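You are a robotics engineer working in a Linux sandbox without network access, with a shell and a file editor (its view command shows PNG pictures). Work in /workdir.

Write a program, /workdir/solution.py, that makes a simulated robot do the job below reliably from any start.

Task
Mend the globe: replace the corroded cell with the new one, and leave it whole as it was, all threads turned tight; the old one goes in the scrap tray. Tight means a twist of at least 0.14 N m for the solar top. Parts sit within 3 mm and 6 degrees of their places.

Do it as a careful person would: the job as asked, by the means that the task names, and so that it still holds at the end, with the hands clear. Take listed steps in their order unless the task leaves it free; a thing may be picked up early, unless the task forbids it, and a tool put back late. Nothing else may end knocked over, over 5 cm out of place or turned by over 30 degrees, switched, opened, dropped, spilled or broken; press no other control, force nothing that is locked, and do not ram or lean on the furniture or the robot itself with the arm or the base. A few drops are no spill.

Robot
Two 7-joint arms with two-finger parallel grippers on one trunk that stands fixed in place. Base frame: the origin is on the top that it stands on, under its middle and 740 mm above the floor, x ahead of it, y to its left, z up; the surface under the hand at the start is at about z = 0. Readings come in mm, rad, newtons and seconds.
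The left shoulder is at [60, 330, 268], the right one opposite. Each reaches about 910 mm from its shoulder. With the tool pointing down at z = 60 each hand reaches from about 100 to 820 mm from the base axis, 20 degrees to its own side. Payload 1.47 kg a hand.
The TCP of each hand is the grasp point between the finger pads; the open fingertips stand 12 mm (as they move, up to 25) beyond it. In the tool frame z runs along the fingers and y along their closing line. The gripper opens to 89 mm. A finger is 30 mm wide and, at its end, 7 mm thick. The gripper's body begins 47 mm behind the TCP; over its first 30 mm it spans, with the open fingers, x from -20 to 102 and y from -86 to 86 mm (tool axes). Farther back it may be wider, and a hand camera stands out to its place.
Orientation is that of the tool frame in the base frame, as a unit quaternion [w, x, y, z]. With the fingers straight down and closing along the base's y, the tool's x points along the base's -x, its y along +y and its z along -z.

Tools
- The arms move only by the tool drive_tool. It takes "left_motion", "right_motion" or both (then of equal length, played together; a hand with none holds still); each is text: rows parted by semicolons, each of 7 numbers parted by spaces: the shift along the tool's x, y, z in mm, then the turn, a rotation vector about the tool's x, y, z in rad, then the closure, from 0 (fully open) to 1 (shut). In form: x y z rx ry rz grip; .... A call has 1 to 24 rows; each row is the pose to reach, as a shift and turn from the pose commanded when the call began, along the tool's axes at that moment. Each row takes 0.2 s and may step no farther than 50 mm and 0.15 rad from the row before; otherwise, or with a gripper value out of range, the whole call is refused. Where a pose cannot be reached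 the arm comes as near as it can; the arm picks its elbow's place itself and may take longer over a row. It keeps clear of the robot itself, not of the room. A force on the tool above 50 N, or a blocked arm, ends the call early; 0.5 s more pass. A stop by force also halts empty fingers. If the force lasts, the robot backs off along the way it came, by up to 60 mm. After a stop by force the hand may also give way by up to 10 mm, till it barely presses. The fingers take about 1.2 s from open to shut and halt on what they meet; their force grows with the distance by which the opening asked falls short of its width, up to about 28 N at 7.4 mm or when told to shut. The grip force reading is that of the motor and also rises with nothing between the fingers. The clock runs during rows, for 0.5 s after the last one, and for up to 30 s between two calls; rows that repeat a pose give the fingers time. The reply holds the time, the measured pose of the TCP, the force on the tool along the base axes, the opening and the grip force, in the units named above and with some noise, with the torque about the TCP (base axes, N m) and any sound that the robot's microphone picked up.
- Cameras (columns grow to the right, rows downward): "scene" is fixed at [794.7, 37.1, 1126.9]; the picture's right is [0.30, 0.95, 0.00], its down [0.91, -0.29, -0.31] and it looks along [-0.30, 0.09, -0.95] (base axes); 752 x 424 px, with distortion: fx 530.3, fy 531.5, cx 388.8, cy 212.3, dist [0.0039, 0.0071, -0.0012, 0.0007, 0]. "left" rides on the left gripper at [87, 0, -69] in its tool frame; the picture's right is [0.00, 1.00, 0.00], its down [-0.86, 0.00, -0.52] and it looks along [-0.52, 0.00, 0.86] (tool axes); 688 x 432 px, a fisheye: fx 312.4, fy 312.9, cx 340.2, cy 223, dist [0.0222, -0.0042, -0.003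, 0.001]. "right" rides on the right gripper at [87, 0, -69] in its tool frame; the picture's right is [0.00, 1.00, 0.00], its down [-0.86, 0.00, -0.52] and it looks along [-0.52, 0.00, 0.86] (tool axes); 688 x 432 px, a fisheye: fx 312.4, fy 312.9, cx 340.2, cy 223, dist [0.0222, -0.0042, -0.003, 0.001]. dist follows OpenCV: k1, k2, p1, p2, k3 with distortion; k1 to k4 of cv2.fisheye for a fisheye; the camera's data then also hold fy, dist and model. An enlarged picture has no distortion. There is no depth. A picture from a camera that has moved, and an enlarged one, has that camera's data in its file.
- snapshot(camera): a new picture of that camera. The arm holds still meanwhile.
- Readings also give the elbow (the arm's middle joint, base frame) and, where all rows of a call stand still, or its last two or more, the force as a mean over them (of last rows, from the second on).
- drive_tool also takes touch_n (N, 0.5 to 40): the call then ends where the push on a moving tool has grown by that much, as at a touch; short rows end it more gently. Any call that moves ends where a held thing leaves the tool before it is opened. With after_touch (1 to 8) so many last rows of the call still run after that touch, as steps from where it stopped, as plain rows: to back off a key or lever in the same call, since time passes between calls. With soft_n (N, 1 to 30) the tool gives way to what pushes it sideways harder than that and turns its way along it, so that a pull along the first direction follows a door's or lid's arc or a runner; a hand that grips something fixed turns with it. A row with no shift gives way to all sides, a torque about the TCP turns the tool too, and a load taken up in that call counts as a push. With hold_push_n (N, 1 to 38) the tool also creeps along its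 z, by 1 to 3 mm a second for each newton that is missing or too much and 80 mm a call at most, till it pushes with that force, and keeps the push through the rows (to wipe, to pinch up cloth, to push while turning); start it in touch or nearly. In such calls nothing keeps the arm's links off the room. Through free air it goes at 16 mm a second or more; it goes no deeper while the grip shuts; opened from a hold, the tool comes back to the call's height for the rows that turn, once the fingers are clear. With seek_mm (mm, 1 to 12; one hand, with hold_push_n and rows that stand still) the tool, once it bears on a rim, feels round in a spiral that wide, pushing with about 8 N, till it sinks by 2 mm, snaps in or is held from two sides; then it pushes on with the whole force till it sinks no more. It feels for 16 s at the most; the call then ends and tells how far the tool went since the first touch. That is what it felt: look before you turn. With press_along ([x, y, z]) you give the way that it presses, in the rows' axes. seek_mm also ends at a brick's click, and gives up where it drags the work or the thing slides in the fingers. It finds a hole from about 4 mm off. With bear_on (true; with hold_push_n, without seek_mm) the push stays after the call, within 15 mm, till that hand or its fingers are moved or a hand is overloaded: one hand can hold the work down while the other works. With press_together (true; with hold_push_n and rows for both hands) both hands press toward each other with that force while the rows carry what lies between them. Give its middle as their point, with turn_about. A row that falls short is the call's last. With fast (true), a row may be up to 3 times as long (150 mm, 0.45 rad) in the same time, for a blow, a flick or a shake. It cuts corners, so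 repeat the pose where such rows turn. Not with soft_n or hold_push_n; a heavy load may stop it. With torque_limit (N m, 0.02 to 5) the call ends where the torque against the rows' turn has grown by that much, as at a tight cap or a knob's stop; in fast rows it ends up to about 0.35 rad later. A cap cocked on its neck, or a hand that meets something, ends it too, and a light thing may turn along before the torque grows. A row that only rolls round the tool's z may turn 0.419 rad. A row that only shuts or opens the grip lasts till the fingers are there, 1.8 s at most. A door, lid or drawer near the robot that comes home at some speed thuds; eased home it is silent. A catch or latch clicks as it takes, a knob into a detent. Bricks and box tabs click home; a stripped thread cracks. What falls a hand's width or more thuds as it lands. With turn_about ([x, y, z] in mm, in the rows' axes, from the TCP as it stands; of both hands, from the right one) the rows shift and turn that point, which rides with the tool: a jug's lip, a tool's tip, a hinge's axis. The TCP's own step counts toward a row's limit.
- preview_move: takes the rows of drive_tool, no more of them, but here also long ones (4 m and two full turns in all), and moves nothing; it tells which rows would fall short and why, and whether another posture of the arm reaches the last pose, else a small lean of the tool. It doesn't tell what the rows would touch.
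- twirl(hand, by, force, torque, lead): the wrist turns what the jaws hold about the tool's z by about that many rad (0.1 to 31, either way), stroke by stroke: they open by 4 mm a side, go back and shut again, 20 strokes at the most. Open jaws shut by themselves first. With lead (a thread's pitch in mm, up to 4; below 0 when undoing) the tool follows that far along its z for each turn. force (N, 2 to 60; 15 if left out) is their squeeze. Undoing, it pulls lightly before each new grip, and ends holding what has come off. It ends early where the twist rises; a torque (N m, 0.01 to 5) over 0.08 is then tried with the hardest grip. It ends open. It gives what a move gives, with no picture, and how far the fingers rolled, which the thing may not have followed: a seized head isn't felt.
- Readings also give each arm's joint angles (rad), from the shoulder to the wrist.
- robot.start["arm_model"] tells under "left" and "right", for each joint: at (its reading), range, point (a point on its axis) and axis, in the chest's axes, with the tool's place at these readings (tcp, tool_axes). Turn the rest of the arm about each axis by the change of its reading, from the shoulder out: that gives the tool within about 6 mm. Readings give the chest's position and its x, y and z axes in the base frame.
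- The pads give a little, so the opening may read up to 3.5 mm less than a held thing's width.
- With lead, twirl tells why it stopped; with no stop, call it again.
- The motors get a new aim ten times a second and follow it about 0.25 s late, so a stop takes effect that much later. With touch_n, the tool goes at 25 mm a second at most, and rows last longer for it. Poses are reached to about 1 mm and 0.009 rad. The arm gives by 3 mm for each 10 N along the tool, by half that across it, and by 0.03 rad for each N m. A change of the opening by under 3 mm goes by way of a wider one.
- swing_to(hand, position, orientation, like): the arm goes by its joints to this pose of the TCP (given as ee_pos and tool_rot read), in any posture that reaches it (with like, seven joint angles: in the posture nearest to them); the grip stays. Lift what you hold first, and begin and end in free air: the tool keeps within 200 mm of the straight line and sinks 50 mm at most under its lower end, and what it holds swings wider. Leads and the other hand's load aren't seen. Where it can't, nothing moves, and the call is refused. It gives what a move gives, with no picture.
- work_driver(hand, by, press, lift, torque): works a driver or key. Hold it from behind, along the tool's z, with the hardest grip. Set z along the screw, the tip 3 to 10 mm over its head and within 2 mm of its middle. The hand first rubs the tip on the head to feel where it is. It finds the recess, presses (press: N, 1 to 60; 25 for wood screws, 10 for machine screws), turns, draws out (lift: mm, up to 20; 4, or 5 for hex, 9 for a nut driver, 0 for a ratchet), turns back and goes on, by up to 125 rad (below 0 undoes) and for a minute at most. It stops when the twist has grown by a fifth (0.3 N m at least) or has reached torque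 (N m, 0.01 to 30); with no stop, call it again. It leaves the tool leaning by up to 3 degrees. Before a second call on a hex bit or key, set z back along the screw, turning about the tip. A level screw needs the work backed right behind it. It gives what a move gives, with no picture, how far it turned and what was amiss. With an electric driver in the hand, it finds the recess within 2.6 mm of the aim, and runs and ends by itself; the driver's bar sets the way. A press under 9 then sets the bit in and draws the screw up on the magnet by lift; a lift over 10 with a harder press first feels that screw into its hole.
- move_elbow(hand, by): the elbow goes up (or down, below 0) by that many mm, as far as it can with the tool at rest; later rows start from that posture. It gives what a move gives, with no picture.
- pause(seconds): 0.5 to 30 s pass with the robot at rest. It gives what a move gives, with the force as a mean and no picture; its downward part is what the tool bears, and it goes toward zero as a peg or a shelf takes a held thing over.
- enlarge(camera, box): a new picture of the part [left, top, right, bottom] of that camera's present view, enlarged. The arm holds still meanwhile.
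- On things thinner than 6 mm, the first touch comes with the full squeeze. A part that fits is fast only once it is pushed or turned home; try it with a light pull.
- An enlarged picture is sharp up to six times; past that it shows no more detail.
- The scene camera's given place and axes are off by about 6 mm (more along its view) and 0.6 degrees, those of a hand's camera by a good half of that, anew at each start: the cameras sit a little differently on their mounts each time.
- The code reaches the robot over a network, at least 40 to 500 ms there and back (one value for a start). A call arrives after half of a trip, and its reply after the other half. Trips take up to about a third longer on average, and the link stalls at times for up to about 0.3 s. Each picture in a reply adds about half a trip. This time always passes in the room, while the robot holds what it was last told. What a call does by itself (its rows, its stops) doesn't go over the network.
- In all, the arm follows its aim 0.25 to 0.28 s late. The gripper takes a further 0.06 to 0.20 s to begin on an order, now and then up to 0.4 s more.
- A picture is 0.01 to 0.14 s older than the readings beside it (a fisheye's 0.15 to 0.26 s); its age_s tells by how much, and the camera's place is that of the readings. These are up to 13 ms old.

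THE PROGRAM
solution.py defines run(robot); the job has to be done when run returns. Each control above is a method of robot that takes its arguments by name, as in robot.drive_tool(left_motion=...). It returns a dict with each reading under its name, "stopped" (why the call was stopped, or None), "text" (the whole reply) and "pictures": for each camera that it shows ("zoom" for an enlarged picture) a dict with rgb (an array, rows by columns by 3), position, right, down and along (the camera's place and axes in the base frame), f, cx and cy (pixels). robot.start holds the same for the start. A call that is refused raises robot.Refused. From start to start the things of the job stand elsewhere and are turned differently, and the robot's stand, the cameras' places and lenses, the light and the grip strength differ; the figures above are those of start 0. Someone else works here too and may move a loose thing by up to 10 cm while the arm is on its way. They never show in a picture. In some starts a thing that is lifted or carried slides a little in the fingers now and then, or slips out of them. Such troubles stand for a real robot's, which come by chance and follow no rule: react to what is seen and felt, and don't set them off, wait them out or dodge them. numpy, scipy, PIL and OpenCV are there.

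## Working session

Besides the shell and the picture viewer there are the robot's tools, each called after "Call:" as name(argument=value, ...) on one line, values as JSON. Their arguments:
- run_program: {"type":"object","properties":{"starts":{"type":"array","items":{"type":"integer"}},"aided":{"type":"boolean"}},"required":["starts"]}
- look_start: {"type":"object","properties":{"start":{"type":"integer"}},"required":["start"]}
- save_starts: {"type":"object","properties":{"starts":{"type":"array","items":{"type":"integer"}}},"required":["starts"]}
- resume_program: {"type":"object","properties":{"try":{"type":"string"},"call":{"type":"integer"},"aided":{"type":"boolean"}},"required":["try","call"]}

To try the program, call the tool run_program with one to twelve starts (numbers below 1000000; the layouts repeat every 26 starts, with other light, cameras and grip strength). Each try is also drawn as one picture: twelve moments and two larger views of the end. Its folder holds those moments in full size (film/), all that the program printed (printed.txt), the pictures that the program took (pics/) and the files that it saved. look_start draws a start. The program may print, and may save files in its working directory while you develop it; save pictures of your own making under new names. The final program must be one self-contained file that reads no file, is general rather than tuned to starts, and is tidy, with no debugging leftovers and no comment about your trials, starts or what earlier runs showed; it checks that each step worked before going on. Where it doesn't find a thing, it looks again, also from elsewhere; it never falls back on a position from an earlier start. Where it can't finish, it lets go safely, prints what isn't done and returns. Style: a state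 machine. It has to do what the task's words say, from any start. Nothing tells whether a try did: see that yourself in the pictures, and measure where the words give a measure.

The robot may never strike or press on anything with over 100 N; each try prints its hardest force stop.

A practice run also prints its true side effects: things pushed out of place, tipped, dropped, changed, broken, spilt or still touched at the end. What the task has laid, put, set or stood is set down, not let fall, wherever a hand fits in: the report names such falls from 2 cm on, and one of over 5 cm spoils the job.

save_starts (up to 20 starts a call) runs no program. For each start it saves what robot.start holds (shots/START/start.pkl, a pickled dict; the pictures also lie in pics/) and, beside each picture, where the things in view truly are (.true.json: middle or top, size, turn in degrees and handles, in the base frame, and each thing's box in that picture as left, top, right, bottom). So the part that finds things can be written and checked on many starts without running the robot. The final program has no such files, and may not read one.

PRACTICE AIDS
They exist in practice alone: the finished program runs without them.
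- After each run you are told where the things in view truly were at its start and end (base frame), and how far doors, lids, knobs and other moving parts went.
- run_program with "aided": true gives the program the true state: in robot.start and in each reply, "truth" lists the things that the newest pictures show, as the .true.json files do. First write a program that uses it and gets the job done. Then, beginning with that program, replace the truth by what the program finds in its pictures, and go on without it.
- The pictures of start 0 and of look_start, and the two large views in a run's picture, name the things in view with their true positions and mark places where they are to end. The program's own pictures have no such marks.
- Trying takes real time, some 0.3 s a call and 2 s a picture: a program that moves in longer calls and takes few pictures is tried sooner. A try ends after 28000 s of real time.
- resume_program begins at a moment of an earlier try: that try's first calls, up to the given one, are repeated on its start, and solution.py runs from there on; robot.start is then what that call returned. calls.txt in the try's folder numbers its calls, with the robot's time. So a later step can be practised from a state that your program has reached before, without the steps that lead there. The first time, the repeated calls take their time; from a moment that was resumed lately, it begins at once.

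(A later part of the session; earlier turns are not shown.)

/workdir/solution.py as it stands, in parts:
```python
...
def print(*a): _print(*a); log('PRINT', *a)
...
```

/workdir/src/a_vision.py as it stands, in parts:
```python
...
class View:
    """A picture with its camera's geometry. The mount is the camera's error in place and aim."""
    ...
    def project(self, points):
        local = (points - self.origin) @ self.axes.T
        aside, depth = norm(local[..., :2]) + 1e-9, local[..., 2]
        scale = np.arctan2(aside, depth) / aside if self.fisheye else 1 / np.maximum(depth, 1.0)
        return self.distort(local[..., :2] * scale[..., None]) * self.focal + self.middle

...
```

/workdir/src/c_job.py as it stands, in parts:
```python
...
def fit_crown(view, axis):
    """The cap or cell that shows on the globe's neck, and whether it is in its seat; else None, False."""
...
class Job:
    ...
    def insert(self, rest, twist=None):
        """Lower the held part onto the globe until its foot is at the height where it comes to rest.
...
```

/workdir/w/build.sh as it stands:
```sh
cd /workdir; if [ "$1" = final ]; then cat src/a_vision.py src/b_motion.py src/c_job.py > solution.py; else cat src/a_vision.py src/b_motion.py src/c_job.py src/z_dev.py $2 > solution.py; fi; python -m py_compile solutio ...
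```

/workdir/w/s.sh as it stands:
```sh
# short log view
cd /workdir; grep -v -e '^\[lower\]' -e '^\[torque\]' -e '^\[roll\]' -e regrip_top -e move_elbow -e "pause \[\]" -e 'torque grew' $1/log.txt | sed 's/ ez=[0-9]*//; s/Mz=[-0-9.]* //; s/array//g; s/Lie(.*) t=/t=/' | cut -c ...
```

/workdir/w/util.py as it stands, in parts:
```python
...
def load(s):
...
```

```bash
cd /workdir; sh w/s.sh runs/043_start81 200 | grep -v inspect | head -50; echo ------; sh w/s.sh runs/043_start87 200 | sed -n '/STAGED/,$p' | head -8
```

```text
PLAN contact cap side
[calibrate] -> None t=52.8 r p=[294.6   6.2 247.6] b=-1.99 F=[0.1 0.8 0.3] w=88.8 ERR scrap tray [-0.57 -2.07] mount=[-2.85 -0.25 -0.74] [-0.18  0.2   0.02]
[close_on] ('solar top', 58.0, 28.0, 0.0) [307.45 -13.08 162.  ] -> None t=79.9 r p=[306.3 -12.9 162.3] b=-2.19 F=[-2.3 -1.7  1.7] w=57.5 
[comes_free] -> True t=145.2 r p=[307.1 -13.4 231.3] b=2.20 F=[-0.2  0.  -0.3] w=57.8 
[set_down] [520. -20.   0.] -> None t=160.0 r p=[519.9 -21.1  88.9] b=0.98 F=[ 0.2  0.9 -0.6] w=82.7 
[close_on] ('contact cap', 34.0, 27.0, 0.0) [307.88 -13.44 171.  ] -> None t=178.2 r p=[307.6 -13.4 170.6] b=0.97 F=[-2.6 -1.3  0.2] w=33.3 
    > 180.9 drive_tool ['heard: pop']
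[set_down] [ 330. -220.    0.] -> None t=197.6 r p=[ 327.8 -220.1   87.2] b=0.73 F=[ 0.2 -0.5 -0.5] w=59.2 
[examine] contact cap [ 330. -220.   13.] -> t=215.0 r p=[ 331.9 -217.4   80.4] b=0.49 F=[0.3 1.1 0.7] w=88.8 ERR contact cap [-1.18 -0.93  0.  ] (([ 327.82, -219.93,   13.  ]), ([-0., -0., -1.])) til
   ROOM contact cap 42.3 globe 61.3
[close_on] ('contact cap', 34.0, 27.0, 1.1) [ 332.82 -228.59   31.  ] -0.47 -> None t=236.0 r p=[ 332.6 -228.6   31.3] b=-1.39 F=[1.2 0.6 0.4] w=33.6 
[set_down] [ 400. -160.    0.] -> None t=259.4 r p=[ 400.  -160.    89.3] b=1.20 F=[-0.2  0.   0.2] w=58.7 
    > 268.4 swing_to []
   UNWOUND [ 2.34 -0.29 -2.4   2.52  1.11  1.04 -2.63] [ 0.12 -0.36 -0.21  2.34  1.    1.5  -2.01] [ 400.2 -159.1  349.4]
[examine] contact cap [ 400. -160.   13.] -> t=288.3 r p=[ 396.5 -174.2   79. ] b=-1.92 F=[ 0.1 -1.1 -0.5] w=88.9 ERR contact cap [-1.34  2.09  0.  ] (([ 394.66, -139.91,   17.  ]), ([-0.08,  1.  ,  0
[close_on] ('contact cap', 34.0, 31.0, 0.0) [ 394.66 -139.91   31.  ] -> None t=301.5 r p=[ 395.  -139.9   31. ] b=-2.01 F=[-0.1 -0.4  0.9] w=33.5 
[set_down] [329.49  81.34   0.  ] -> None t=320.2 r p=[329.4  79.9 111.6] b=0.11 F=[ 0.6 -0.6  0.4] w=58.8 
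STAGED contact cap side [329.49  81.34   0.  ] 0
[close_on] ('corroded cell', 18.0, 57.0, 0.0) [308.09 -13.08 171.  ] -> None t=347.2 r p=[307.9 -12.5 170.9] b=0.01 F=[ 0.  -0.5 -0.1] w=18.1 
[view_tray] -> [ 105.32 -108.14    4.  ] t=356.1 r p=[ 103.6 -106.9  174.1] b=-0.01 F=[-0.4 -0.2 -0.1] w=18.1 
[set_down] [ 105.32 -108.14    4.  ] -> None t=368.1 r p=[ 105.1 -110.4  120.6] b=0.01 F=[ 0.2  0.6 -0.4] w=42.2 
[calibrate] -> None t=412.0 l p=[330.8  -9.3 250.9] b=-1.98 F=[-0.2  0.4 -0.2] w=88.8 ERR scrap tray [-2.49 -0.92] mount=[ 0.22 -0.    4.2 ] [ 0.02 -0.17  0.02]
[examine] new cell [193.54  82.4   25.  ] -> t=423.2 l p=[178.8  89.4 113.9] b=-2.20 F=[ 1.2 -0.6  0.1] w=88.8 ERR new cell [ 1.52 -0.72  0.  ] (([177.52,  87.28,  25.  ]), ([0., 0., 1.])) tilt=0
   ROOM new cell 31.5 globe 44.3
[close_on] ('new cell', 18.0, 57.0, 0.0) [177.52  87.28  57.  ] 0.0 -> None t=436.0 l p=[177.5  87.7  56.9] b=-2.20 F=[0.  0.1 0.3] w=17.7 
   held new cell 0.9 true [ 1.68  0.68 -0.31] tilt 0
[insert] 114.0 -> None t=462.1 l p=[306.9 -13.5 171.1] b=-0.12 F=[0.6 2.7 1.6] w=17.7 
[examine] contact cap [326.28  76.59  13.  ] -> t=488.1 l p=[340.1 103.7  78.1] b=1.82 F=[0.6 0.6 0. ] w=88.8 ERR contact cap [-0.48 -1.92  0.  ] (([325.52,  75.08,  17.  ]), ([0.43, 0.9 , 0.  ])) til
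   ROOM contact cap -11.2 globe -11.2
[close_on] ('contact cap', 34.0, 27.0, 1.1) [331.49  87.74  31.  ] -0.47 -> None t=504.9 l p=[331.8  87.8  30.6] b=1.87 F=[-0.5 -0.2  0.2] w=34.2 
    > 507.2 drive_tool ['stopped in row 7 (left hand): the held thing left the tool; the commanded pose is now the measured one']
PRINT press_on_cap: the contact cap slipped out of the hand
[recover] -> None t=512.4 l p=[353.5 134.7 130.2] b=1.73 F=[-0.2 -0.4 -0.2] w=25.0 
[examine] contact cap [366.69 111.08  13.  ] -> t=531.0 l p=[349.  114.2  81.8] b=1.10 F=[ 0.  -0.6  0.2] w=89.0 ERR contact cap [-0.2   0.39  0.  ] (([350.8 , 113.39,  13.  ]), ([-0., -0., -1.])) til
   ROOM contact cap 6.9 globe 6.9
[close_on] ('contact cap', 34.0, 27.0, 1.1) [359.46 118.39  31.  ] -0.47 -> None t=551.0 l p=[358.8 119.1  30.8] b=1.13 F=[-0.7  0.  -0.3] w=33.5 
[set_down] [600. 230.   0.] -> None t=569.0 l p=[599.3 228.8  86.7] b=1.50 F=[-0.4  0.  -0.2] w=58.6 
[examine] contact cap [600. 230.  13.] -> t=586.4 l p=[611.3 277.8  81.5] b=1.42 F=[0.2 0.2 0.2] w=88.3 ERR contact cap [-0.92 -0.89  0.  ] (([604.08, 245.11,  17.  ]), ([0.24, 0.97, 0.  ])) tilt=90
   ROOM contact cap 103.0 globe 211.7
[close_on] ('contact cap', 34.0, 27.0, 1.1) [607.48 258.69  31.  ] -0.47 -> None t=605.8 l p=[607.4 258.5  31.6] b=1.45 F=[0.2 0.5 1. ] w=33.1 
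[set_down] [610. 280.   0.] -> None t=623.4 l p=[609.7 281.   86. ] b=1.20 F=[0.5 0.1 0.2] w=59.2 
[examine] contact cap [610. 280.  13.] -> t=636.3 l p=[616.7 290.7  83.2] b=0.86 F=[-0.4  0.2 -0.2] w=88.7 ERR contact cap [-0.14 -0.59  0.  ] (([615.86, 291.41,  13.  ]), ([0., 0., 1.])) tilt=0
   ROOM contact cap 92.4 globe 228.0
[close_on] ('contact cap', 34.0, 27.0, 0.0) [615.86 291.41  27.  ] 0.0 -> None t=650.0 l p=[615.5 291.4  26.7] b=0.86 F=[-0.3  0.7  0. ] w=33.7 
    > 656.2 drive_tool ['heard: thud', 'stopped in row 13 (left hand): the held thing left the tool; the commanded pose is now the measured one']
PRINT press_on_cap: the contact cap slipped out of the hand
[recover] -> None t=661.0 l p=[485.2  97.  279.6] b=0.85 F=[ 0.1 -0.5  0.4] w=24.9 
[examine] contact cap [583.63 198.16  13.  ] -> t=679.6 l p=[587.2 197.6  83.7] b=0.36 F=[-0.4 -0.1  0.4] w=88.5 ERR contact cap [-0.6   0.38  0.  ] (([584.4 , 199.38,  13.  ]), ([0., 0., 1.])) tilt=0
   ROOM contact cap 59.8 globe 191.9
[close_on] ('contact cap', 34.0, 27.0, 0.0) [584.4  199.38  27.  ] 0.0 -> None t=695.5 l p=[584.7 200.1  27. ] b=0.37 F=[0.8 0.2 0.1] w=33.3 
------
STAGED new cell side [355.49 241.84   0.  ] 0
[inspect] -> put_in_new_cell t=348.5 l p=[367.8 117.2 250. ] b=1.72 F=[-0.4 -0.1  0.3] w=42.8 ERR globe lantern [ 0.44 -0.46] g=[377.44 147.54] crown=None
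[examine] new cell [361.01 246.65  25.  ] -> t=364.8 l p=[348.2 287.9 141.6] b=1.90 F=[ 0.3 -0.5 -0.1] w=88.1 ERR new cell [-0.01 -2.47  0.  ] (([358.99, 244.53,   9.  ]), ([ 0.18, -0.98, -0.  ])) til
   ROOM new cell 1.0 globe 1.0
PRINT put_in_new_cell: the hand has no room to take the new cell where it lies
[recover] -> None t=369.5 l p=[348.9 288.  200.4] b=1.90 F=[ 0.  -0.2  0.4] w=88.1 
[inspect] -> put_in_new_cell t=373.7 l p=[363.8 119.2 250.9] b=1.72 F=[ 0.6 -0.2  0.2] w=88.1 ERR globe lantern [ 0.41 -0.08] g=[377.41 147.92] crown=None
[examine] new cell [358.99 244.53   9.  ] -> t=389.3 l p=[349.5 287.  143.3] b=1.91 F=[ 0.4  0.2 -0.5] w=88.1 ERR new cell [ 0.13 -2.78  0.  ] (([359.13, 244.22,   9.  ]), ([ 0.19, -0.98,  0.  ])) til
```

```bash
cd /workdir; sh w/build.sh final; awk 'length>120' solution.py | wc -l; python -m pyflakes solution.py 2>&1 | head; python - <<'E'
import ast,re
s=open('solution.py').read(); t=ast.parse(s)
names=[]
for n in ast.walk(t):
    if isinstance(n,(ast.FunctionDef,ast.ClassDef)): names.append(n.name)
for n in t.body:
    if isinstance(n,ast.Assign):
        for x in ast.walk(n.targets[0]):
            if isinstance(x,ast.Name): names.append(x.id)
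for n in names:
    if len(re.findall(r'\b'+n+r'\b',s))<2: print('unused',n)
E
grep -n -i -e 'truth' -e 'open(' -e 'pickle' -e 'debug' -e 'trial' -e 'practice' solution.py; grep -n "print(" solution.py
```

```text
1606 solution.py
0
python3.13: No module named pyflakes
1069:                print(f"{state}: {trouble}")
1072:        print("The globe is mended: new cell in, cap clicked home, top tight, old cell in the tray.")
1205:                print(f"while clearing the hand: {trouble}")
1216:        print("Not finished: " + "; ".join([step for step, done in steps.items() if not done]
```

Call:
run_program(starts=[260,261,262,263,264,265,266,267,268,269,270,271])

```text
start 260: the program ran to its end; ended at 506 s after 358 calls; force stops 0; side effects: none; picture: runs/044_start260/film.png
truly, at the start (base frame, mm): globe lantern middle [304.0, 105.0, 72.0], turned 70.0 degrees; new cell middle [600.0, 191.0, 25.0], turned 35.0 degrees; solar top middle [304.0, 105.0, 156.0], turned 70.0 degrees; scrap tray top [212.0, -86.0, 4.0], turned 68.0 degrees; globe lantern leaflet middle [428.0, 511.0, 133.0], turned 46.0 degrees; cell board middle [427.0, 244.0, 12.0], turned 76.0 degrees; scrap tray middle [212.0, -86.0, 14.0], turned 68.0 degrees
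truly, at the end (base frame, mm): globe lantern middle [305.0, 104.0, 72.0], turned 71.0 degrees; solar top middle [305.0, 104.0, 156.0], turned -22.0 degrees; corroded cell middle [217.0, -88.0, 29.0], turned 70.0 degrees; scrap tray top [212.0, -86.0, 4.0], turned 68.0 degrees; globe lantern leaflet middle [428.0, 511.0, 133.0], turned 46.0 degrees; cell board middle [427.0, 244.0, 12.0], turned 76.0 degrees
The globe is mended: new cell in, cap clicked home, top tight, old cell in the tray.

start 261: the program ran to its end; ended at 568 s after 356 calls; force stops 0; side effects: none; picture: runs/044_start261/film.png
truly, at the start (base frame, mm): globe lantern middle [256.0, 100.0, 72.0], turned 70.0 degrees; new cell middle [358.0, 215.0, 25.0], turned -3.0 degrees; solar top middle [256.0, 100.0, 156.0], turned 70.0 degrees; scrap tray top [143.0, -63.0, 4.0], turned 60.0 degrees; globe lantern leaflet middle [322.0, 526.0, 133.0], turned 59.0 degrees
truly, at the end (base frame, mm): globe lantern middle [258.0, 100.0, 72.0], turned 70.0 degrees; solar top middle [258.0, 100.0, 156.0], turned -38.0 degrees; corroded cell middle [140.0, -65.0, 29.0], turned 57.0 degrees; scrap tray top [143.0, -63.0, 4.0], turned 60.0 degrees; globe lantern leaflet middle [322.0, 526.0, 133.0], turned 59.0 degrees; cell board middle [471.0, 239.0, 12.0], turned 32.0 degrees
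The globe is mended: new cell in, cap clicked home, top tight, old cell in the tray.

start 262: the program ran to its end; ended at 529 s after 324 calls; force stops 0; side effects: none; picture: runs/044_start262/film.png
truly, at the start (base frame, mm): globe lantern middle [454.0, 111.0, 72.0], turned 61.0 degrees; new cell middle [315.0, 222.0, 25.0], turned 38.0 degrees; solar top middle [454.0, 111.0, 156.0], turned 61.0 degrees; scrap tray top [191.0, 25.0, 4.0], turned 37.0 degrees; globe lantern leaflet middle [390.0, 531.0, 133.0], turned 56.0 degrees; cell board middle [533.0, 310.0, 12.0], turned 29.0 degrees; scrap tray middle [191.0, 25.0, 14.0], turned 37.0 degrees
truly, at the end (base frame, mm): globe lantern middle [456.0, 111.0, 72.0], turned 61.0 degrees; solar top middle [456.0, 111.0, 156.0], turned 47.0 degrees; corroded cell middle [191.0, 25.0, 29.0], turned 3.0 degrees; scrap tray top [191.0, 25.0, 4.0], turned 37.0 degrees; globe lantern leaflet middle [390.0, 531.0, 133.0], turned 56.0 degrees; cell board middle [533.0, 310.0, 12.0], turned 29.0 degrees
The globe is mended: new cell in, cap clicked home, top tight, old cell in the tray.

start 263: the program ran to its end; ended at 605 s after 371 calls; force stops 0; side effects: none; picture: runs/044_start263/film.png
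truly, at the start (base frame, mm): globe lantern middle [307.0, -13.0, 72.0], turned 33.0 degrees; new cell middle [176.0, 88.0, 25.0], turned -97.0 degrees; solar top middle [307.0, -13.0, 156.0], turned 33.0 degrees; scrap tray top [105.0, -108.0, 4.0], turned 63.0 degrees; globe lantern leaflet middle [377.0, 407.0, 133.0], turned 45.0 degrees; cell board middle [424.0, 138.0, 12.0], turned 45.0 degrees
truly, at the end (base frame, mm): globe lantern middle [307.0, -14.0, 72.0], turned 34.0 degrees; new cell middle [308.0, -14.0, 139.0], turned 45.0 degrees; contact cap middle [307.0, -14.0, 157.0], turned 100.0 degrees; solar top middle [307.0, -14.0, 156.0], turned 15.0 degrees; corroded cell middle [104.0, -108.0, 29.0], turned -39.0 degrees; scrap tray top [105.0, -108.0, 4.0], turned 63.0 degrees; globe lantern leaflet middle [377.0, 407.0, 133.0], turned 45.0 degrees
press_on_cap: the fingers missed the contact cap
The globe is mended: new cell in, cap clicked home, top tight, old cell in the tray.

start 264: the program ran to its end; ended at 486 s after 342 calls; force stops 0; side effects: none; picture: runs/044_start264/film.png
truly, at the start (base frame, mm): globe lantern middle [354.0, 65.0, 72.0], turned 0.0 degrees; new cell middle [441.0, 323.0, 25.0], turned -74.0 degrees; solar top middle [354.0, 65.0, 156.0], turned 0.0 degrees; scrap tray top [148.0, -64.0, 4.0], turned 53.0 degrees; globe lantern leaflet middle [389.0, 497.0, 133.0], turned 39.0 degrees; cell board middle [464.0, 214.0, 12.0], turned 35.0 degrees
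truly, at the end (base frame, mm): globe lantern middle [354.0, 64.0, 72.0], turned -2.0 degrees; solar top middle [354.0, 64.0, 156.0], turned -38.0 degrees; corroded cell middle [148.0, -64.0, 29.0], turned 5.0 degrees; scrap tray top [148.0, -64.0, 4.0], turned 53.0 degrees; globe lantern leaflet middle [389.0, 497.0, 133.0], turned 39.0 degrees
The globe is mended: new cell in, cap clicked home, top tight, old cell in the tray.

start 265: the program ran to its end; ended at 498 s after 337 calls; force stops 0; side effects: none; picture: runs/044_start265/film.png
truly, at the start (base frame, mm): globe lantern middle [359.0, 51.0, 72.0], turned 21.0 degrees; new cell middle [403.0, 214.0, 25.0], turned 83.0 degrees; solar top middle [359.0, 51.0, 156.0], turned 21.0 degrees; scrap tray top [171.0, -63.0, 4.0], turned 50.0 degrees; globe lantern leaflet middle [384.0, 474.0, 133.0], turned 46.0 degrees; cell board middle [504.0, 232.0, 12.0], turned 39.0 degrees; scrap tray middle [171.0, -63.0, 14.0], turned 50.0 degrees
truly, at the end (base frame, mm): globe lantern middle [360.0, 54.0, 72.0], turned 21.0 degrees; new cell middle [360.0, 54.0, 139.0], turned 97.0 degrees; solar top middle [360.0, 54.0, 156.0], turned -66.0 degrees; corroded cell middle [171.0, -64.0, 29.0], turned 17.0 degrees; scrap tray top [171.0, -63.0, 4.0], turned 50.0 degrees; globe lantern leaflet middle [384.0, 474.0, 133.0], turned 46.0 degrees
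The globe is mended: new cell in, cap clicked home, top tight, old cell in the tray.

start 266: the program ran to its end; ended at 569 s after 365 calls; force stops 0; side effects: none; picture: runs/044_start266/film.png
truly, at the start (base frame, mm): globe lantern middle [116.0, -129.0, 72.0], turned -86.0 degrees; new cell middle [12.0, -141.0, 25.0], turned 171.0 degrees; solar top middle [116.0, -129.0, 156.0], turned -86.0 degrees; scrap tray top [224.0, 172.0, 4.0], turned -115.0 degrees; globe lantern leaflet middle [429.0, -352.0, 133.0], turned -71.0 degrees; scrap tray middle [224.0, 172.0, 14.0], turned -115.0 degrees; cell board middle [180.0, -270.0, 12.0], turned -90.0 degrees
truly, at the end (base frame, mm): globe lantern middle [114.0, -128.0, 72.0], turned -87.0 degrees; solar top middle [114.0, -128.0, 156.0], turned -129.0 degrees; corroded cell middle [226.0, 173.0, 29.0], turned -29.0 degrees; scrap tray top [224.0, 172.0, 4.0], turned -115.0 degrees; globe lantern leaflet middle [429.0, -352.0, 133.0], turned -71.0 degrees; cell board middle [180.0, -270.0, 12.0], turned -90.0 degrees
scrap_old_cell: the corroded cell is left for the other hand
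The globe is mended: new cell in, cap clicked home, top tight, old cell in the tray.

start 267: the program ran to its end; ended at 693 s after 368 calls; force stops 0; side effects: none; picture: runs/044_start267/film.png
truly, at the start (base frame, mm): globe lantern middle [245.0, -48.0, 72.0], turned -43.0 degrees; new cell middle [228.0, -190.0, 25.0], turned 167.0 degrees; solar top middle [245.0, -48.0, 156.0], turned -43.0 degrees; scrap tray top [181.0, 169.0, 4.0], turned -107.0 degrees; globe lantern leaflet middle [442.0, -434.0, 133.0], turned -88.0 degrees; cell board middle [201.0, -343.0, 12.0], turned -74.0 degrees; scrap tray middle [181.0, 169.0, 14.0], turned -107.0 degrees
truly, at the end (base frame, mm): globe lantern middle [246.0, -48.0, 72.0], turned -43.0 degrees; new cell middle [246.0, -48.0, 139.0], turned -65.0 degrees; contact cap middle [246.0, -48.0, 157.0], turned -12.0 degrees; solar top middle [246.0, -48.0, 156.0], turned -42.0 degrees; corroded cell middle [181.0, 165.0, 29.0], turned -46.0 degrees; scrap tray top [181.0, 169.0, 4.0], turned -107.0 degrees; globe lantern leaflet middle [442.0, -434.0, 133.0], turned -88.0 degrees; cell board middle [201.0, -343.0, 12.0], turned -74.0 degrees
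The globe is mended: new cell in, cap clicked home, top tight, old cell in the tray.

start 268: the program ran to its end; ended at 554 s after 352 calls; force stops 0; side effects: none; picture: runs/044_start268/film.png
truly, at the start (base frame, mm): globe lantern middle [160.0, -26.0, 72.0], turned -145.0 degrees; new cell middle [197.0, -219.0, 33.0], turned 113.0 degrees; solar top middle [160.0, -26.0, 156.0], turned -145.0 degrees; scrap tray top [231.0, 216.0, 4.0], turned -62.0 degrees; globe lantern leaflet middle [434.0, -308.0, 133.0], turned -85.0 degrees; cell board middle [230.0, -218.0, 12.0], turned -94.0 degrees; scrap tray middle [231.0, 216.0, 14.0], turned -62.0 degrees
truly, at the end (base frame, mm): globe lantern middle [160.0, -25.0, 72.0], turned -146.0 degrees; new cell middle [159.0, -25.0, 139.0], turned -175.0 degrees; contact cap middle [160.0, -25.0, 157.0], turned -85.0 degrees; solar top middle [160.0, -25.0, 156.0], turned -112.0 degrees; corroded cell middle [232.0, 216.0, 29.0], turned -166.0 degrees; scrap tray top [231.0, 216.0, 4.0], turned -62.0 degrees; globe lantern leaflet middle [434.0, -308.0, 133.0], turned -85.0 degrees; cell board middle [230.0, -218.0, 12.0], turned -94.0 degrees; scrap tray middle [231.0, 216.0, 14.0], turned -62.0 degrees
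The globe is mended: new cell in, cap clicked home, top tight, old cell in the tray.

start 269: the program ran to its end; ended at 504 s after 341 calls; force stops 0; side effects: none; picture: runs/044_start269/film.png
truly, at the start (base frame, mm): globe lantern middle [376.0, 150.0, 72.0], turned 45.0 degrees; new cell middle [502.0, 25.0, 25.0], turned 157.0 degrees; solar top middle [376.0, 150.0, 156.0], turned 45.0 degrees; scrap tray top [245.0, -39.0, 4.0], turned 61.0 degrees; globe lantern leaflet middle [474.0, 509.0, 133.0], turned 30.0 degrees; scrap tray middle [245.0, -39.0, 14.0], turned 61.0 degrees
truly, at the end (base frame, mm): globe lantern middle [377.0, 148.0, 72.0], turned 45.0 degrees; solar top middle [377.0, 148.0, 156.0], turned -23.0 degrees; corroded cell middle [244.0, -40.0, 29.0], turned -22.0 degrees; scrap tray top [245.0, -39.0, 4.0], turned 61.0 degrees; globe lantern leaflet middle [474.0, 509.0, 133.0], turned 30.0 degrees
The globe is mended: new cell in, cap clicked home, top tight, old cell in the tray.

start 270: the program ran to its end; ended at 487 s after 317 calls; force stops 0; side effects: none; picture: runs/044_start270/film.png
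truly, at the start (base frame, mm): globe lantern middle [336.0, 95.0, 72.0], turned 98.0 degrees; new cell middle [464.0, 37.0, 25.0], turned 0.0 degrees; solar top middle [336.0, 95.0, 156.0], turned 98.0 degrees; scrap tray top [246.0, -89.0, 4.0], turned 48.0 degrees; cell board middle [506.0, 239.0, 12.0], turned 32.0 degrees
truly, at the end (base frame, mm): globe lantern middle [339.0, 97.0, 72.0], turned 95.0 degrees; new cell middle [339.0, 96.0, 139.0], turned 77.0 degrees; solar top middle [339.0, 97.0, 156.0], turned 68.0 degrees; corroded cell middle [247.0, -90.0, 29.0], turned 65.0 degrees; scrap tray top [246.0, -89.0, 4.0], turned 48.0 degrees; globe lantern leaflet middle [462.0, 494.0, 133.0], turned 52.0 degrees
The globe is mended: new cell in, cap clicked home, top tight, old cell in the tray.

start 271: the program ran to its end; ended at 510 s after 316 calls; force stops 0; side effects: none; picture: runs/044_start271/film.png
truly, at the start (base frame, mm): globe lantern middle [486.0, 36.0, 72.0], turned 30.0 degrees; new cell middle [429.0, 194.0, 25.0], turned -138.0 degrees; solar top middle [486.0, 36.0, 156.0], turned 30.0 degrees; scrap tray top [254.0, -57.0, 4.0], turned 19.0 degrees; scrap tray middle [254.0, -57.0, 14.0], turned 19.0 degrees
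truly, at the end (base frame, mm): globe lantern middle [487.0, 36.0, 72.0], turned 30.0 degrees; solar top middle [487.0, 36.0, 156.0], turned 6.0 degrees; corroded cell middle [253.0, -56.0, 29.0], turned 1.0 degrees; scrap tray top [254.0, -57.0, 4.0], turned 19.0 degrees; globe lantern leaflet middle [506.0, 508.0, 133.0], turned 31.0 degrees
The globe is mended: new cell in, cap clicked home, top tight, old cell in the tray.
```

View /workdir/runs/044_start263/film.png

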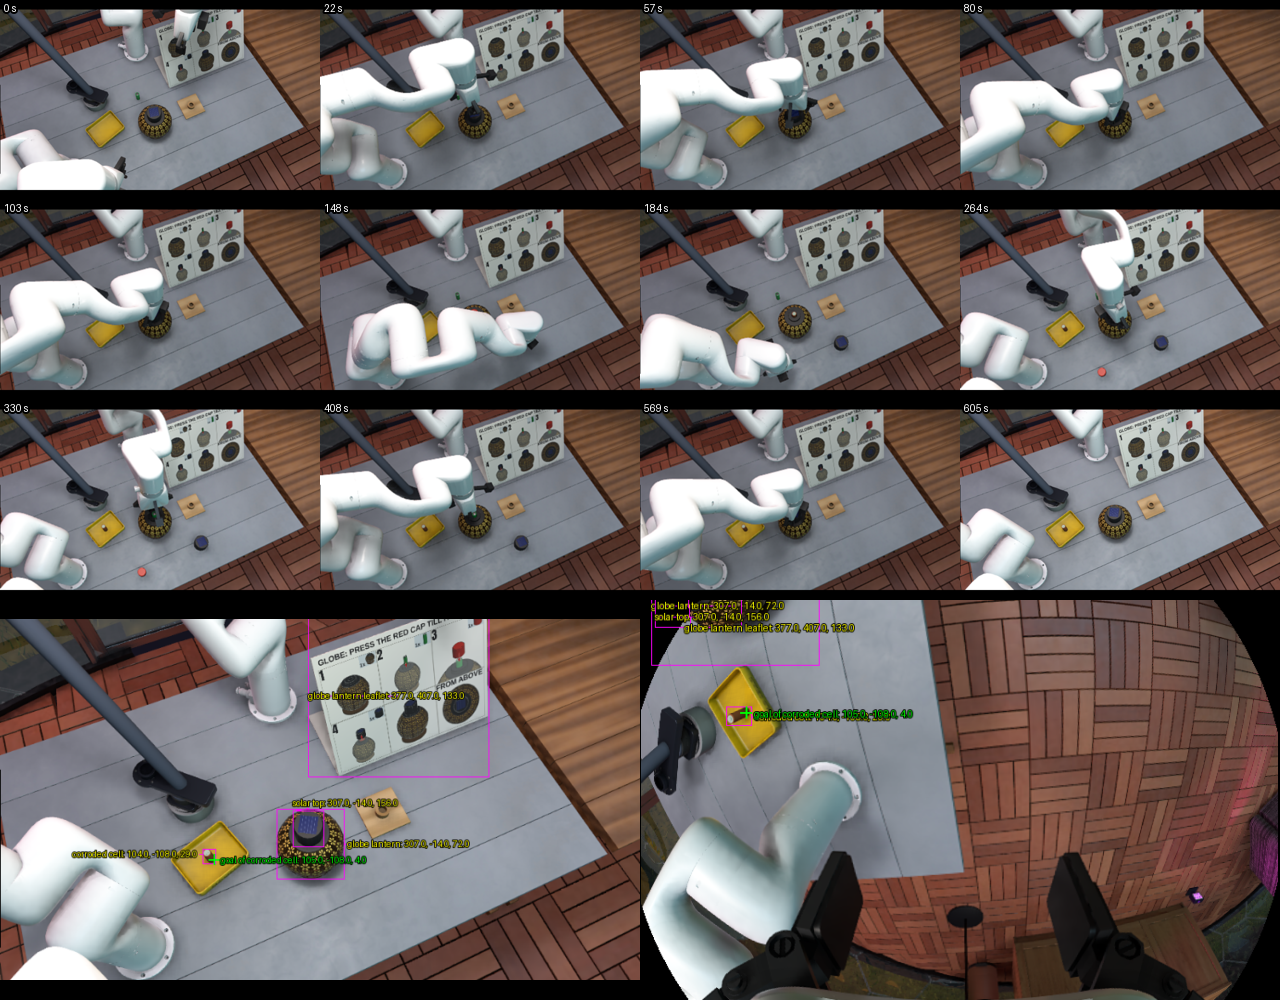

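```bash
cd /workdir; cp solution.py w/final_044.py; rm -rf src_bak_044; cp -r src src_bak_044; ls runs/044_start263; tail -32 runs/044_start263/calls.txt | cut -c1-260; cat runs/044_start263/printed.txt
```

```text
calls.txt
film
film.png
pics
printed.txt
solution.py
340 562.1 s pause
341 562.3 s snapshot
342 563.6 s drive_tool
343 564.7 s drive_tool
344 565.8 s drive_tool
345 567.0 s drive_tool
346 569.2 s drive_tool
347 572.4 s drive_tool
348 573.8 s drive_tool
349 575.0 s pause
350 576.2 s pause
351 577.5 s pause
352 578.8 s drive_tool
353 580.0 s pause
354 581.2 s pause
355 582.5 s pause
356 583.8 s drive_tool
357 585.0 s pause
358 586.2 s pause
359 587.4 s pause
360 588.8 s drive_tool
361 590.0 s pause
362 591.2 s pause
363 592.4 s pause
364 593.8 s drive_tool
365 594.7 s drive_tool
366 596.2 s drive_tool
367 597.8 s drive_tool
368 599.2 s drive_tool
369 600.4 s pause
370 600.6 s snapshot
371 605.2 s drive_tool
press_on_cap: the fingers missed the contact cap
The globe is mended: new cell in, cap clicked home, top tight, old cell in the tray.
```

Call:
run_program(starts=[272,273,274,275,276,277,278,279,280,281,282,283])

```text
start 272: the program ran to its end; ended at 448 s after 316 calls; force stops 0; side effects: none; picture: runs/045_start272/film.png
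truly, at the start (base frame, mm): globe lantern middle [284.0, 69.0, 72.0], turned 25.0 degrees; new cell middle [411.0, 195.0, 33.0], turned -123.0 degrees; solar top middle [284.0, 69.0, 156.0], turned 25.0 degrees; scrap tray top [129.0, -61.0, 4.0], turned 54.0 degrees; globe lantern leaflet middle [365.0, 488.0, 133.0], turned 55.0 degrees; cell board middle [423.0, 239.0, 12.0], turned 40.0 degrees
truly, at the end (base frame, mm): globe lantern middle [284.0, 69.0, 72.0], turned 24.0 degrees; new cell middle [285.0, 69.0, 139.0], turned -129.0 degrees; solar top middle [284.0, 69.0, 156.0], turned -23.0 degrees; corroded cell middle [129.0, -61.0, 29.0], turned -9.0 degrees; scrap tray top [129.0, -61.0, 4.0], turned 54.0 degrees; globe lantern leaflet middle [365.0, 488.0, 133.0], turned 55.0 degrees; cell board middle [423.0, 239.0, 12.0], turned 40.0 degrees
The globe is mended: new cell in, cap clicked home, top tight, old cell in the tray.

start 273: the program ran to its end; ended at 578 s after 345 calls; force stops 0; side effects: none; picture: runs/045_start273/film.png
truly, at the start (base frame, mm): globe lantern middle [317.0, 28.0, 72.0], turned 32.0 degrees; new cell middle [189.0, 117.0, 25.0], turned 33.0 degrees; solar top middle [317.0, 28.0, 156.0], turned 32.0 degrees; scrap tray top [137.0, -38.0, 4.0], turned 46.0 degrees; cell board middle [491.0, 260.0, 12.0], turned 26.0 degrees; globe lantern leaflet middle [380.0, 481.0, 133.0], turned 48.0 degrees; scrap tray middle [137.0, -38.0, 14.0], turned 46.0 degrees
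truly, at the end (base frame, mm): globe lantern middle [317.0, 28.0, 72.0], turned 31.0 degrees; new cell middle [317.0, 28.0, 139.0], turned 107.0 degrees; contact cap middle [317.0, 28.0, 157.0], turned -41.0 degrees; solar top middle [317.0, 28.0, 156.0], turned -22.0 degrees; corroded cell middle [135.0, -37.0, 29.0], turned 31.0 degrees; scrap tray top [137.0, -38.0, 4.0], turned 46.0 degrees; globe lantern leaflet middle [380.0, 481.0, 133.0], turned 48.0 degrees; cell board middle [491.0, 260.0, 12.0], turned 26.0 degrees
The globe is mended: new cell in, cap clicked home, top tight, old cell in the tray.

start 274: the program ran to its end; ended at 617 s after 403 calls; force stops 0; side effects: none; picture: runs/045_start274/film.png
truly, at the start (base frame, mm): globe lantern middle [155.0, 153.0, 72.0], turned 107.0 degrees; new cell middle [317.0, 116.0, 25.0], turned 49.0 degrees; solar top middle [155.0, 153.0, 156.0], turned 107.0 degrees; scrap tray top [116.0, -87.0, 4.0], turned 50.0 degrees; globe lantern leaflet middle [322.0, 504.0, 133.0], turned 58.0 degrees; cell board middle [407.0, 194.0, 12.0], turned 44.0 degrees
truly, at the end (base frame, mm): globe lantern middle [156.0, 152.0, 72.0], turned 108.0 degrees; solar top middle [156.0, 152.0, 156.0], turned 64.0 degrees; corroded cell middle [113.0, -90.0, 29.0], turned 136.0 degrees; scrap tray top [116.0, -87.0, 4.0], turned 50.0 degrees; globe lantern leaflet middle [322.0, 504.0, 133.0], turned 58.0 degrees; cell board middle [407.0, 194.0, 12.0], turned 44.0 degrees
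scrap_old_cell: the corroded cell is left for the other hand
put_in_new_cell: the new cell slipped out of the hand
The globe is mended: new cell in, cap clicked home, top tight, old cell in the tray.

start 275: the program ran to its end; ended at 608 s after 359 calls; force stops 0; side effects: none; picture: runs/045_start275/film.png
truly, at the start (base frame, mm): globe lantern middle [176.0, -41.0, 72.0], turned -78.0 degrees; new cell middle [289.0, -136.0, 25.0], turned -9.0 degrees; solar top middle [176.0, -41.0, 156.0], turned -78.0 degrees; scrap tray top [192.0, 140.0, 4.0], turned -92.0 degrees; globe lantern leaflet middle [428.0, -429.0, 133.0], turned -94.0 degrees; scrap tray middle [192.0, 140.0, 14.0], turned -92.0 degrees; cell board middle [204.0, -283.0, 12.0], turned -65.0 degrees
truly, at the end (base frame, mm): globe lantern middle [177.0, -41.0, 72.0], turned -79.0 degrees; new cell middle [177.0, -41.0, 139.0], turned 67.0 degrees; contact cap middle [177.0, -40.0, 157.0], turned -77.0 degrees; solar top middle [177.0, -41.0, 156.0], turned -105.0 degrees; corroded cell middle [191.0, 138.0, 29.0], turned -61.0 degrees; scrap tray top [192.0, 140.0, 4.0], turned -92.0 degrees; globe lantern leaflet middle [428.0, -429.0, 133.0], turned -94.0 degrees; cell board middle [204.0, -283.0, 12.0], turned -65.0 degrees
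The globe is mended: new cell in, cap clicked home, top tight, old cell in the tray.

start 276: the program ran to its end; ended at 472 s after 307 calls; force stops 0; side effects: none; picture: runs/045_start276/film.png
truly, at the start (base frame, mm): globe lantern middle [479.0, -53.0, 72.0], turned -48.0 degrees; new cell middle [600.0, 81.0, 25.0], turned -122.0 degrees; solar top middle [479.0, -53.0, 156.0], turned -48.0 degrees; scrap tray top [259.0, -34.0, 4.0], turned -21.0 degrees; scrap tray middle [259.0, -34.0, 14.0], turned -21.0 degrees
truly, at the end (base frame, mm): globe lantern middle [479.0, -52.0, 72.0], turned -48.0 degrees; solar top middle [479.0, -52.0, 156.0], turned -141.0 degrees; corroded cell middle [261.0, -36.0, 29.0], turned -67.0 degrees; scrap tray top [259.0, -34.0, 4.0], turned -21.0 degrees
The globe is mended: new cell in, cap clicked home, top tight, old cell in the tray.

start 277: the program ran to its end; ended at 553 s after 317 calls; force stops 0; side effects: none; picture: runs/045_start277/film.png
truly, at the start (base frame, mm): globe lantern middle [267.0, -1.0, 72.0], turned 68.0 degrees; new cell middle [441.0, 143.0, 33.0], turned 131.0 degrees; solar top middle [267.0, -1.0, 156.0], turned 68.0 degrees; scrap tray top [99.0, -114.0, 4.0], turned 34.0 degrees; globe lantern leaflet middle [369.0, 409.0, 133.0], turned 38.0 degrees; cell board middle [398.0, 162.0, 12.0], turned 44.0 degrees; scrap tray middle [99.0, -114.0, 14.0], turned 34.0 degrees
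truly, at the end (base frame, mm): globe lantern middle [268.0, -1.0, 72.0], turned 67.0 degrees; new cell middle [268.0, -1.0, 139.0], turned -117.0 degrees; solar top middle [268.0, -1.0, 156.0], turned 14.0 degrees; corroded cell middle [96.0, -118.0, 29.0], turned 55.0 degrees; scrap tray top [99.0, -114.0, 4.0], turned 34.0 degrees; globe lantern leaflet middle [369.0, 409.0, 133.0], turned 38.0 degrees
The globe is mended: new cell in, cap clicked home, top tight, old cell in the tray.

start 278: the program ran to its end; ended at 617 s after 398 calls; force stops 0; side effects: none; picture: runs/045_start278/film.png
truly, at the start (base frame, mm): globe lantern middle [453.0, -30.0, 72.0], turned 43.0 degrees; new cell middle [617.0, 125.0, 25.0], turned -17.0 degrees; solar top middle [453.0, -30.0, 156.0], turned 43.0 degrees; scrap tray top [226.0, -74.0, 4.0], turned 65.0 degrees; scrap tray middle [226.0, -74.0, 14.0], turned 65.0 degrees; cell board middle [543.0, 253.0, 12.0], turned 17.0 degrees
truly, at the end (base frame, mm): globe lantern middle [453.0, -29.0, 72.0], turned 43.0 degrees; contact cap middle [453.0, -29.0, 157.0], turned -135.0 degrees; solar top middle [453.0, -29.0, 156.0], turned -1.0 degrees; corroded cell middle [225.0, -74.0, 29.0], turned 65.0 degrees; scrap tray top [226.0, -74.0, 4.0], turned 65.0 degrees; globe lantern leaflet middle [495.0, 515.0, 133.0], turned 53.0 degrees
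put_in_new_cell: the new cell slipped out of the hand
put_on_top: the solar top slipped out of the hand
The globe is mended: new cell in, cap clicked home, top tight, old cell in the tray.

start 279: the program ran to its end; ended at 487 s after 317 calls; force stops 0; side effects: none; picture: runs/045_start279/film.png
truly, at the start (base frame, mm): globe lantern middle [358.0, 172.0, 72.0], turned 48.0 degrees; new cell middle [415.0, 22.0, 25.0], turned 175.0 degrees; solar top middle [358.0, 172.0, 156.0], turned 48.0 degrees; scrap tray top [229.0, -24.0, 4.0], turned 69.0 degrees; globe lantern leaflet middle [485.0, 513.0, 133.0], turned 42.0 degrees; scrap tray middle [229.0, -24.0, 14.0], turned 69.0 degrees; cell board middle [587.0, 208.0, 12.0], turned 27.0 degrees
truly, at the end (base frame, mm): globe lantern middle [358.0, 171.0, 72.0], turned 48.0 degrees; solar top middle [358.0, 171.0, 156.0], turned 5.0 degrees; corroded cell middle [230.0, -25.0, 29.0], turned -16.0 degrees; scrap tray top [229.0, -24.0, 4.0], turned 69.0 degrees; globe lantern leaflet middle [485.0, 513.0, 133.0], turned 42.0 degrees
The globe is mended: new cell in, cap clicked home, top tight, old cell in the tray.

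start 280: the program ran to its end; ended at 504 s after 312 calls; force stops 0; side effects: none; picture: runs/045_start280/film.png
truly, at the start (base frame, mm): globe lantern middle [312.0, 44.0, 72.0], turned -12.0 degrees; new cell middle [350.0, 187.0, 25.0], turned -72.0 degrees; solar top middle [312.0, 44.0, 156.0], turned -12.0 degrees; scrap tray top [144.0, -76.0, 4.0], turned 58.0 degrees; cell board middle [507.0, 204.0, 12.0], turned 74.0 degrees; globe lantern leaflet middle [356.0, 483.0, 133.0], turned 52.0 degrees; scrap tray middle [144.0, -76.0, 14.0], turned 58.0 degrees
truly, at the end (base frame, mm): globe lantern middle [312.0, 44.0, 72.0], turned -12.0 degrees; new cell middle [312.0, 44.0, 139.0], turned -80.0 degrees; solar top middle [312.0, 44.0, 156.0], turned -50.0 degrees; corroded cell middle [144.0, -76.0, 29.0], turned -59.0 degrees; scrap tray top [144.0, -76.0, 4.0], turned 58.0 degrees; globe lantern leaflet middle [356.0, 483.0, 133.0], turned 52.0 degrees
The globe is mended: new cell in, cap clicked home, top tight, old cell in the tray.

start 281: the program ran to its end; ended at 523 s after 352 calls; force stops 0; side effects: none; picture: runs/045_start281/film.png
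truly, at the start (base frame, mm): globe lantern middle [508.0, -191.0, 72.0], turned -36.0 degrees; new cell middle [560.0, -29.0, 25.0], turned -180.0 degrees; solar top middle [508.0, -191.0, 156.0], turned -36.0 degrees; scrap tray top [277.0, -27.0, 4.0], turned -33.0 degrees; scrap tray middle [277.0, -27.0, 14.0], turned -33.0 degrees
truly, at the end (base frame, mm): globe lantern middle [509.0, -191.0, 72.0], turned -36.0 degrees; solar top middle [509.0, -191.0, 156.0], turned -63.0 degrees; corroded cell middle [278.0, -26.0, 29.0], turned -11.0 degrees; scrap tray top [277.0, -27.0, 4.0], turned -33.0 degrees
The globe is mended: new cell in, cap clicked home, top tight, old cell in the tray.

start 282: the program ran to its end; ended at 525 s after 310 calls; force stops 0; side effects: none; picture: runs/045_start282/film.png
truly, at the start (base frame, mm): globe lantern middle [442.0, 32.0, 72.0], turned 26.0 degrees; new cell middle [627.0, -70.0, 25.0], turned -47.0 degrees; solar top middle [442.0, 32.0, 156.0], turned 26.0 degrees; scrap tray top [240.0, -113.0, 4.0], turned 0.0 degrees; scrap tray middle [240.0, -113.0, 14.0], turned 0.0 degrees
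truly, at the end (base frame, mm): globe lantern middle [444.0, 33.0, 72.0], turned 23.0 degrees; solar top middle [444.0, 33.0, 156.0], turned -3.0 degrees; corroded cell middle [240.0, -111.0, 29.0], turned 2.0 degrees; scrap tray top [240.0, -112.0, 4.0], turned 0.0 degrees
The globe is mended: new cell in, cap clicked home, top tight, old cell in the tray.

start 283: the program ran to its end; ended at 500 s after 329 calls; force stops 0; side effects: none; picture: runs/045_start283/film.png
truly, at the start (base frame, mm): globe lantern middle [328.0, 92.0, 72.0], turned 26.0 degrees; new cell middle [527.0, 142.0, 25.0], turned 173.0 degrees; solar top middle [328.0, 92.0, 156.0], turned 26.0 degrees; scrap tray top [108.0, -95.0, 4.0], turned 48.0 degrees; globe lantern leaflet middle [339.0, 475.0, 133.0], turned 56.0 degrees; cell board middle [456.0, 215.0, 12.0], turned 54.0 degrees
truly, at the end (base frame, mm): globe lantern middle [328.0, 93.0, 72.0], turned 26.0 degrees; new cell middle [328.0, 94.0, 139.0], turned -178.0 degrees; solar top middle [328.0, 93.0, 156.0], turned -114.0 degrees; corroded cell middle [109.0, -96.0, 29.0], turned 5.0 degrees; scrap tray top [108.0, -95.0, 4.0], turned 48.0 degrees; globe lantern leaflet middle [339.0, 475.0, 133.0], turned 56.0 degrees; cell board middle [456.0, 215.0, 12.0], turned 54.0 degrees
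put_in_new_cell: the new cell slipped out of the hand
The globe is mended: new cell in, cap clicked home, top tight, old cell in the tray.
```

```bash
cd /workdir; ls runs/045_start278/pics | head -100 | tr '\n' ' '; cat runs/045_start278/pics/$(ls runs/045_start278/pics | grep json | sed -n 10p) | head -c 600; cat w/mont.py
```

```text
000_left.json 000_left.png 000_right.json 000_right.png 000_scene.json 000_scene.png 005_scene.json 005_scene.png 007_left.json 007_left.png 009_right.json 009_right.png 013_right.json 013_right.png 017_right.json 017_right.png 021_right.json 021_right.png 025_right.json 025_right.png 028_right.json 028_right.png 032_right.json 032_right.png 059_right.json 059_right.png 074_right.json 074_right.png 109_right.json 109_right.png 138_right.json 138_right.png 141_right.json 141_right.png 162_right.json 162_right.png 171_right.json 171_right.png 174_right.json 174_right.png 179_left.json 179_left.png 183_left.json 183_left.png 186_left.json 186_left.png 189_left.json 189_left.png 193_left.json 193_left.png 198_left.json 198_left.png 202_left.json 202_left.png 219_left.json 219_left.png 220_scene.json 220_scene.png 224_left.json 224_left.png 227_left.json 227_left.png 243_left.json 243_left.png 261_left.json 261_left.png 265_left.json 265_left.png 268_left.json 268_left.png 284_left.json 284_left.png 316_left.json 316_left.png 321_right.json 321_right.png 324_right.json 324_right.png 344_right.json 344_right.png 345_scene.json 345_scene.png 349_right.json 349_right.png 352_right.json 352_right.png 365_right.json 365_right.png 393_right.json 393_right.png 413_right.json 413_right.png 444_right.json 444_right.png {"position": [496.0, -34.1, 314.2], "right": [-0.1528, -0.9883, -0.0023], "down": [-0.844, 0.1293, 0.5207], "along": [-0.5141, 0.0815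, -0.8538], "f": 312.4, "cx": 340.2, "cy": 223.0, "fy": 312.9, "dist": [0.0222, -0.0042, -0.003, 0.001], "model": "fisheye", "age_s": 0.233}import pickle, numpy as np, cv2, json
for k in range(2):
    ims=[]
    for s in range(k*12,k*12+12):
        try: d=pickle.load(open(f'shots/{s}/start.pkl','rb'))
        except Exception: continue
        im=d['pictures']['scene']['rgb'][:,:,::-1].copy()
        im=cv2.resize(im,(640,361))
        cv2.putText(im,str(s),(5,25),0,0.9,(0,0,255),2)
        ims.append(im)
    while len(ims)%3: ims.append(ims[0]*0)
    cv2.imwrite(f'w/m{k}.png',np.vstack([np.hstack(ims[i:i+3]) for i in range(0,len(ims),3)]))
for s in range(28):
    d=pickle.load(open(f'shots/{s}/start.pkl','rb'))
    T={}
    for c in ('scene','left','right'):
        for t in json.load(open(f'shots/{s}/pics/000_{c}.true.json'))['things']: T[t['name']]=t
    print(s,d['left_ee_pos'],d['right_ee_pos'],d['pictures']['scene']['position'],d['pictures']['scene']['rgb'].shape)
    print('    ',' | '.join(f"{n[-8:]} {[int(x) for x in t.get('centre',t.get('top'))]} {[int(x) for x in t['size']]} {t['yaw']:.0f}" for n,t in T.items()))
```

```bash
cd /workdir; cat > w/necks.py <<'E'
import sys, json, glob, cv2, numpy as np
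sys.path.insert(0, '/workdir'); import solution as S
G = {260:(305,104),261:(258,100),262:(456,111),263:(307,-14),264:(354,64),265:(360,54),266:(114,-128),267:(246,-48),268:(160,-25),269:(377,148),270:(339,97),271:(487,36),
272:(284,69),273:(317,28),274:(156,152),275:(177,-41),276:(479,-52),277:(268,-1),278:(453,-29),279:(358,171),280:(312,44),281:(509,-191),282:(444,33),283:(328,93)}
tiles = []
for s, g in G.items():
    d, = glob.glob(f'runs/04[45]_start{s}'); last = {}
    for f in sorted(glob.glob(d + '/pics/*t.json')):
        p = json.load(open(f)); p['position'] = np.array(p['position'])
        if np.hypot(*(p['position'][:2] - g)) > 90 or not 300 < p['position'][2] < 335: continue
        im = cv2.imread(f[:-4] + 'png'); p['rgb'] = im[:, :, ::-1]; v = S.View(p)
        c, ok = S.fit_crown(v, np.array([*g, 0.0]))
        x, y = v.project(np.array([*g, 152.0])).astype(int)
        if c: last[c.name] = cv2.resize(im[max(y - 45, 0):y + 45, x - 45:x + 45], (135, 135), interpolation=cv2.INTER_CUBIC)
    t = np.hstack([last.get(n, np.zeros((135, 135, 3), np.uint8)) for n in ('corroded cell', 'new cell', 'contact cap')])
    cv2.putText(t, str(s), (2, 16), 0, 0.6, (255, 255, 255), 2); tiles.append(t)
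cv2.imwrite('w/necks.png', np.vstack([np.hstack(tiles[i:i + 3]) for i in range(0, 24, 3)]))
E
python w/necks.py
```

```text
(no output)
```

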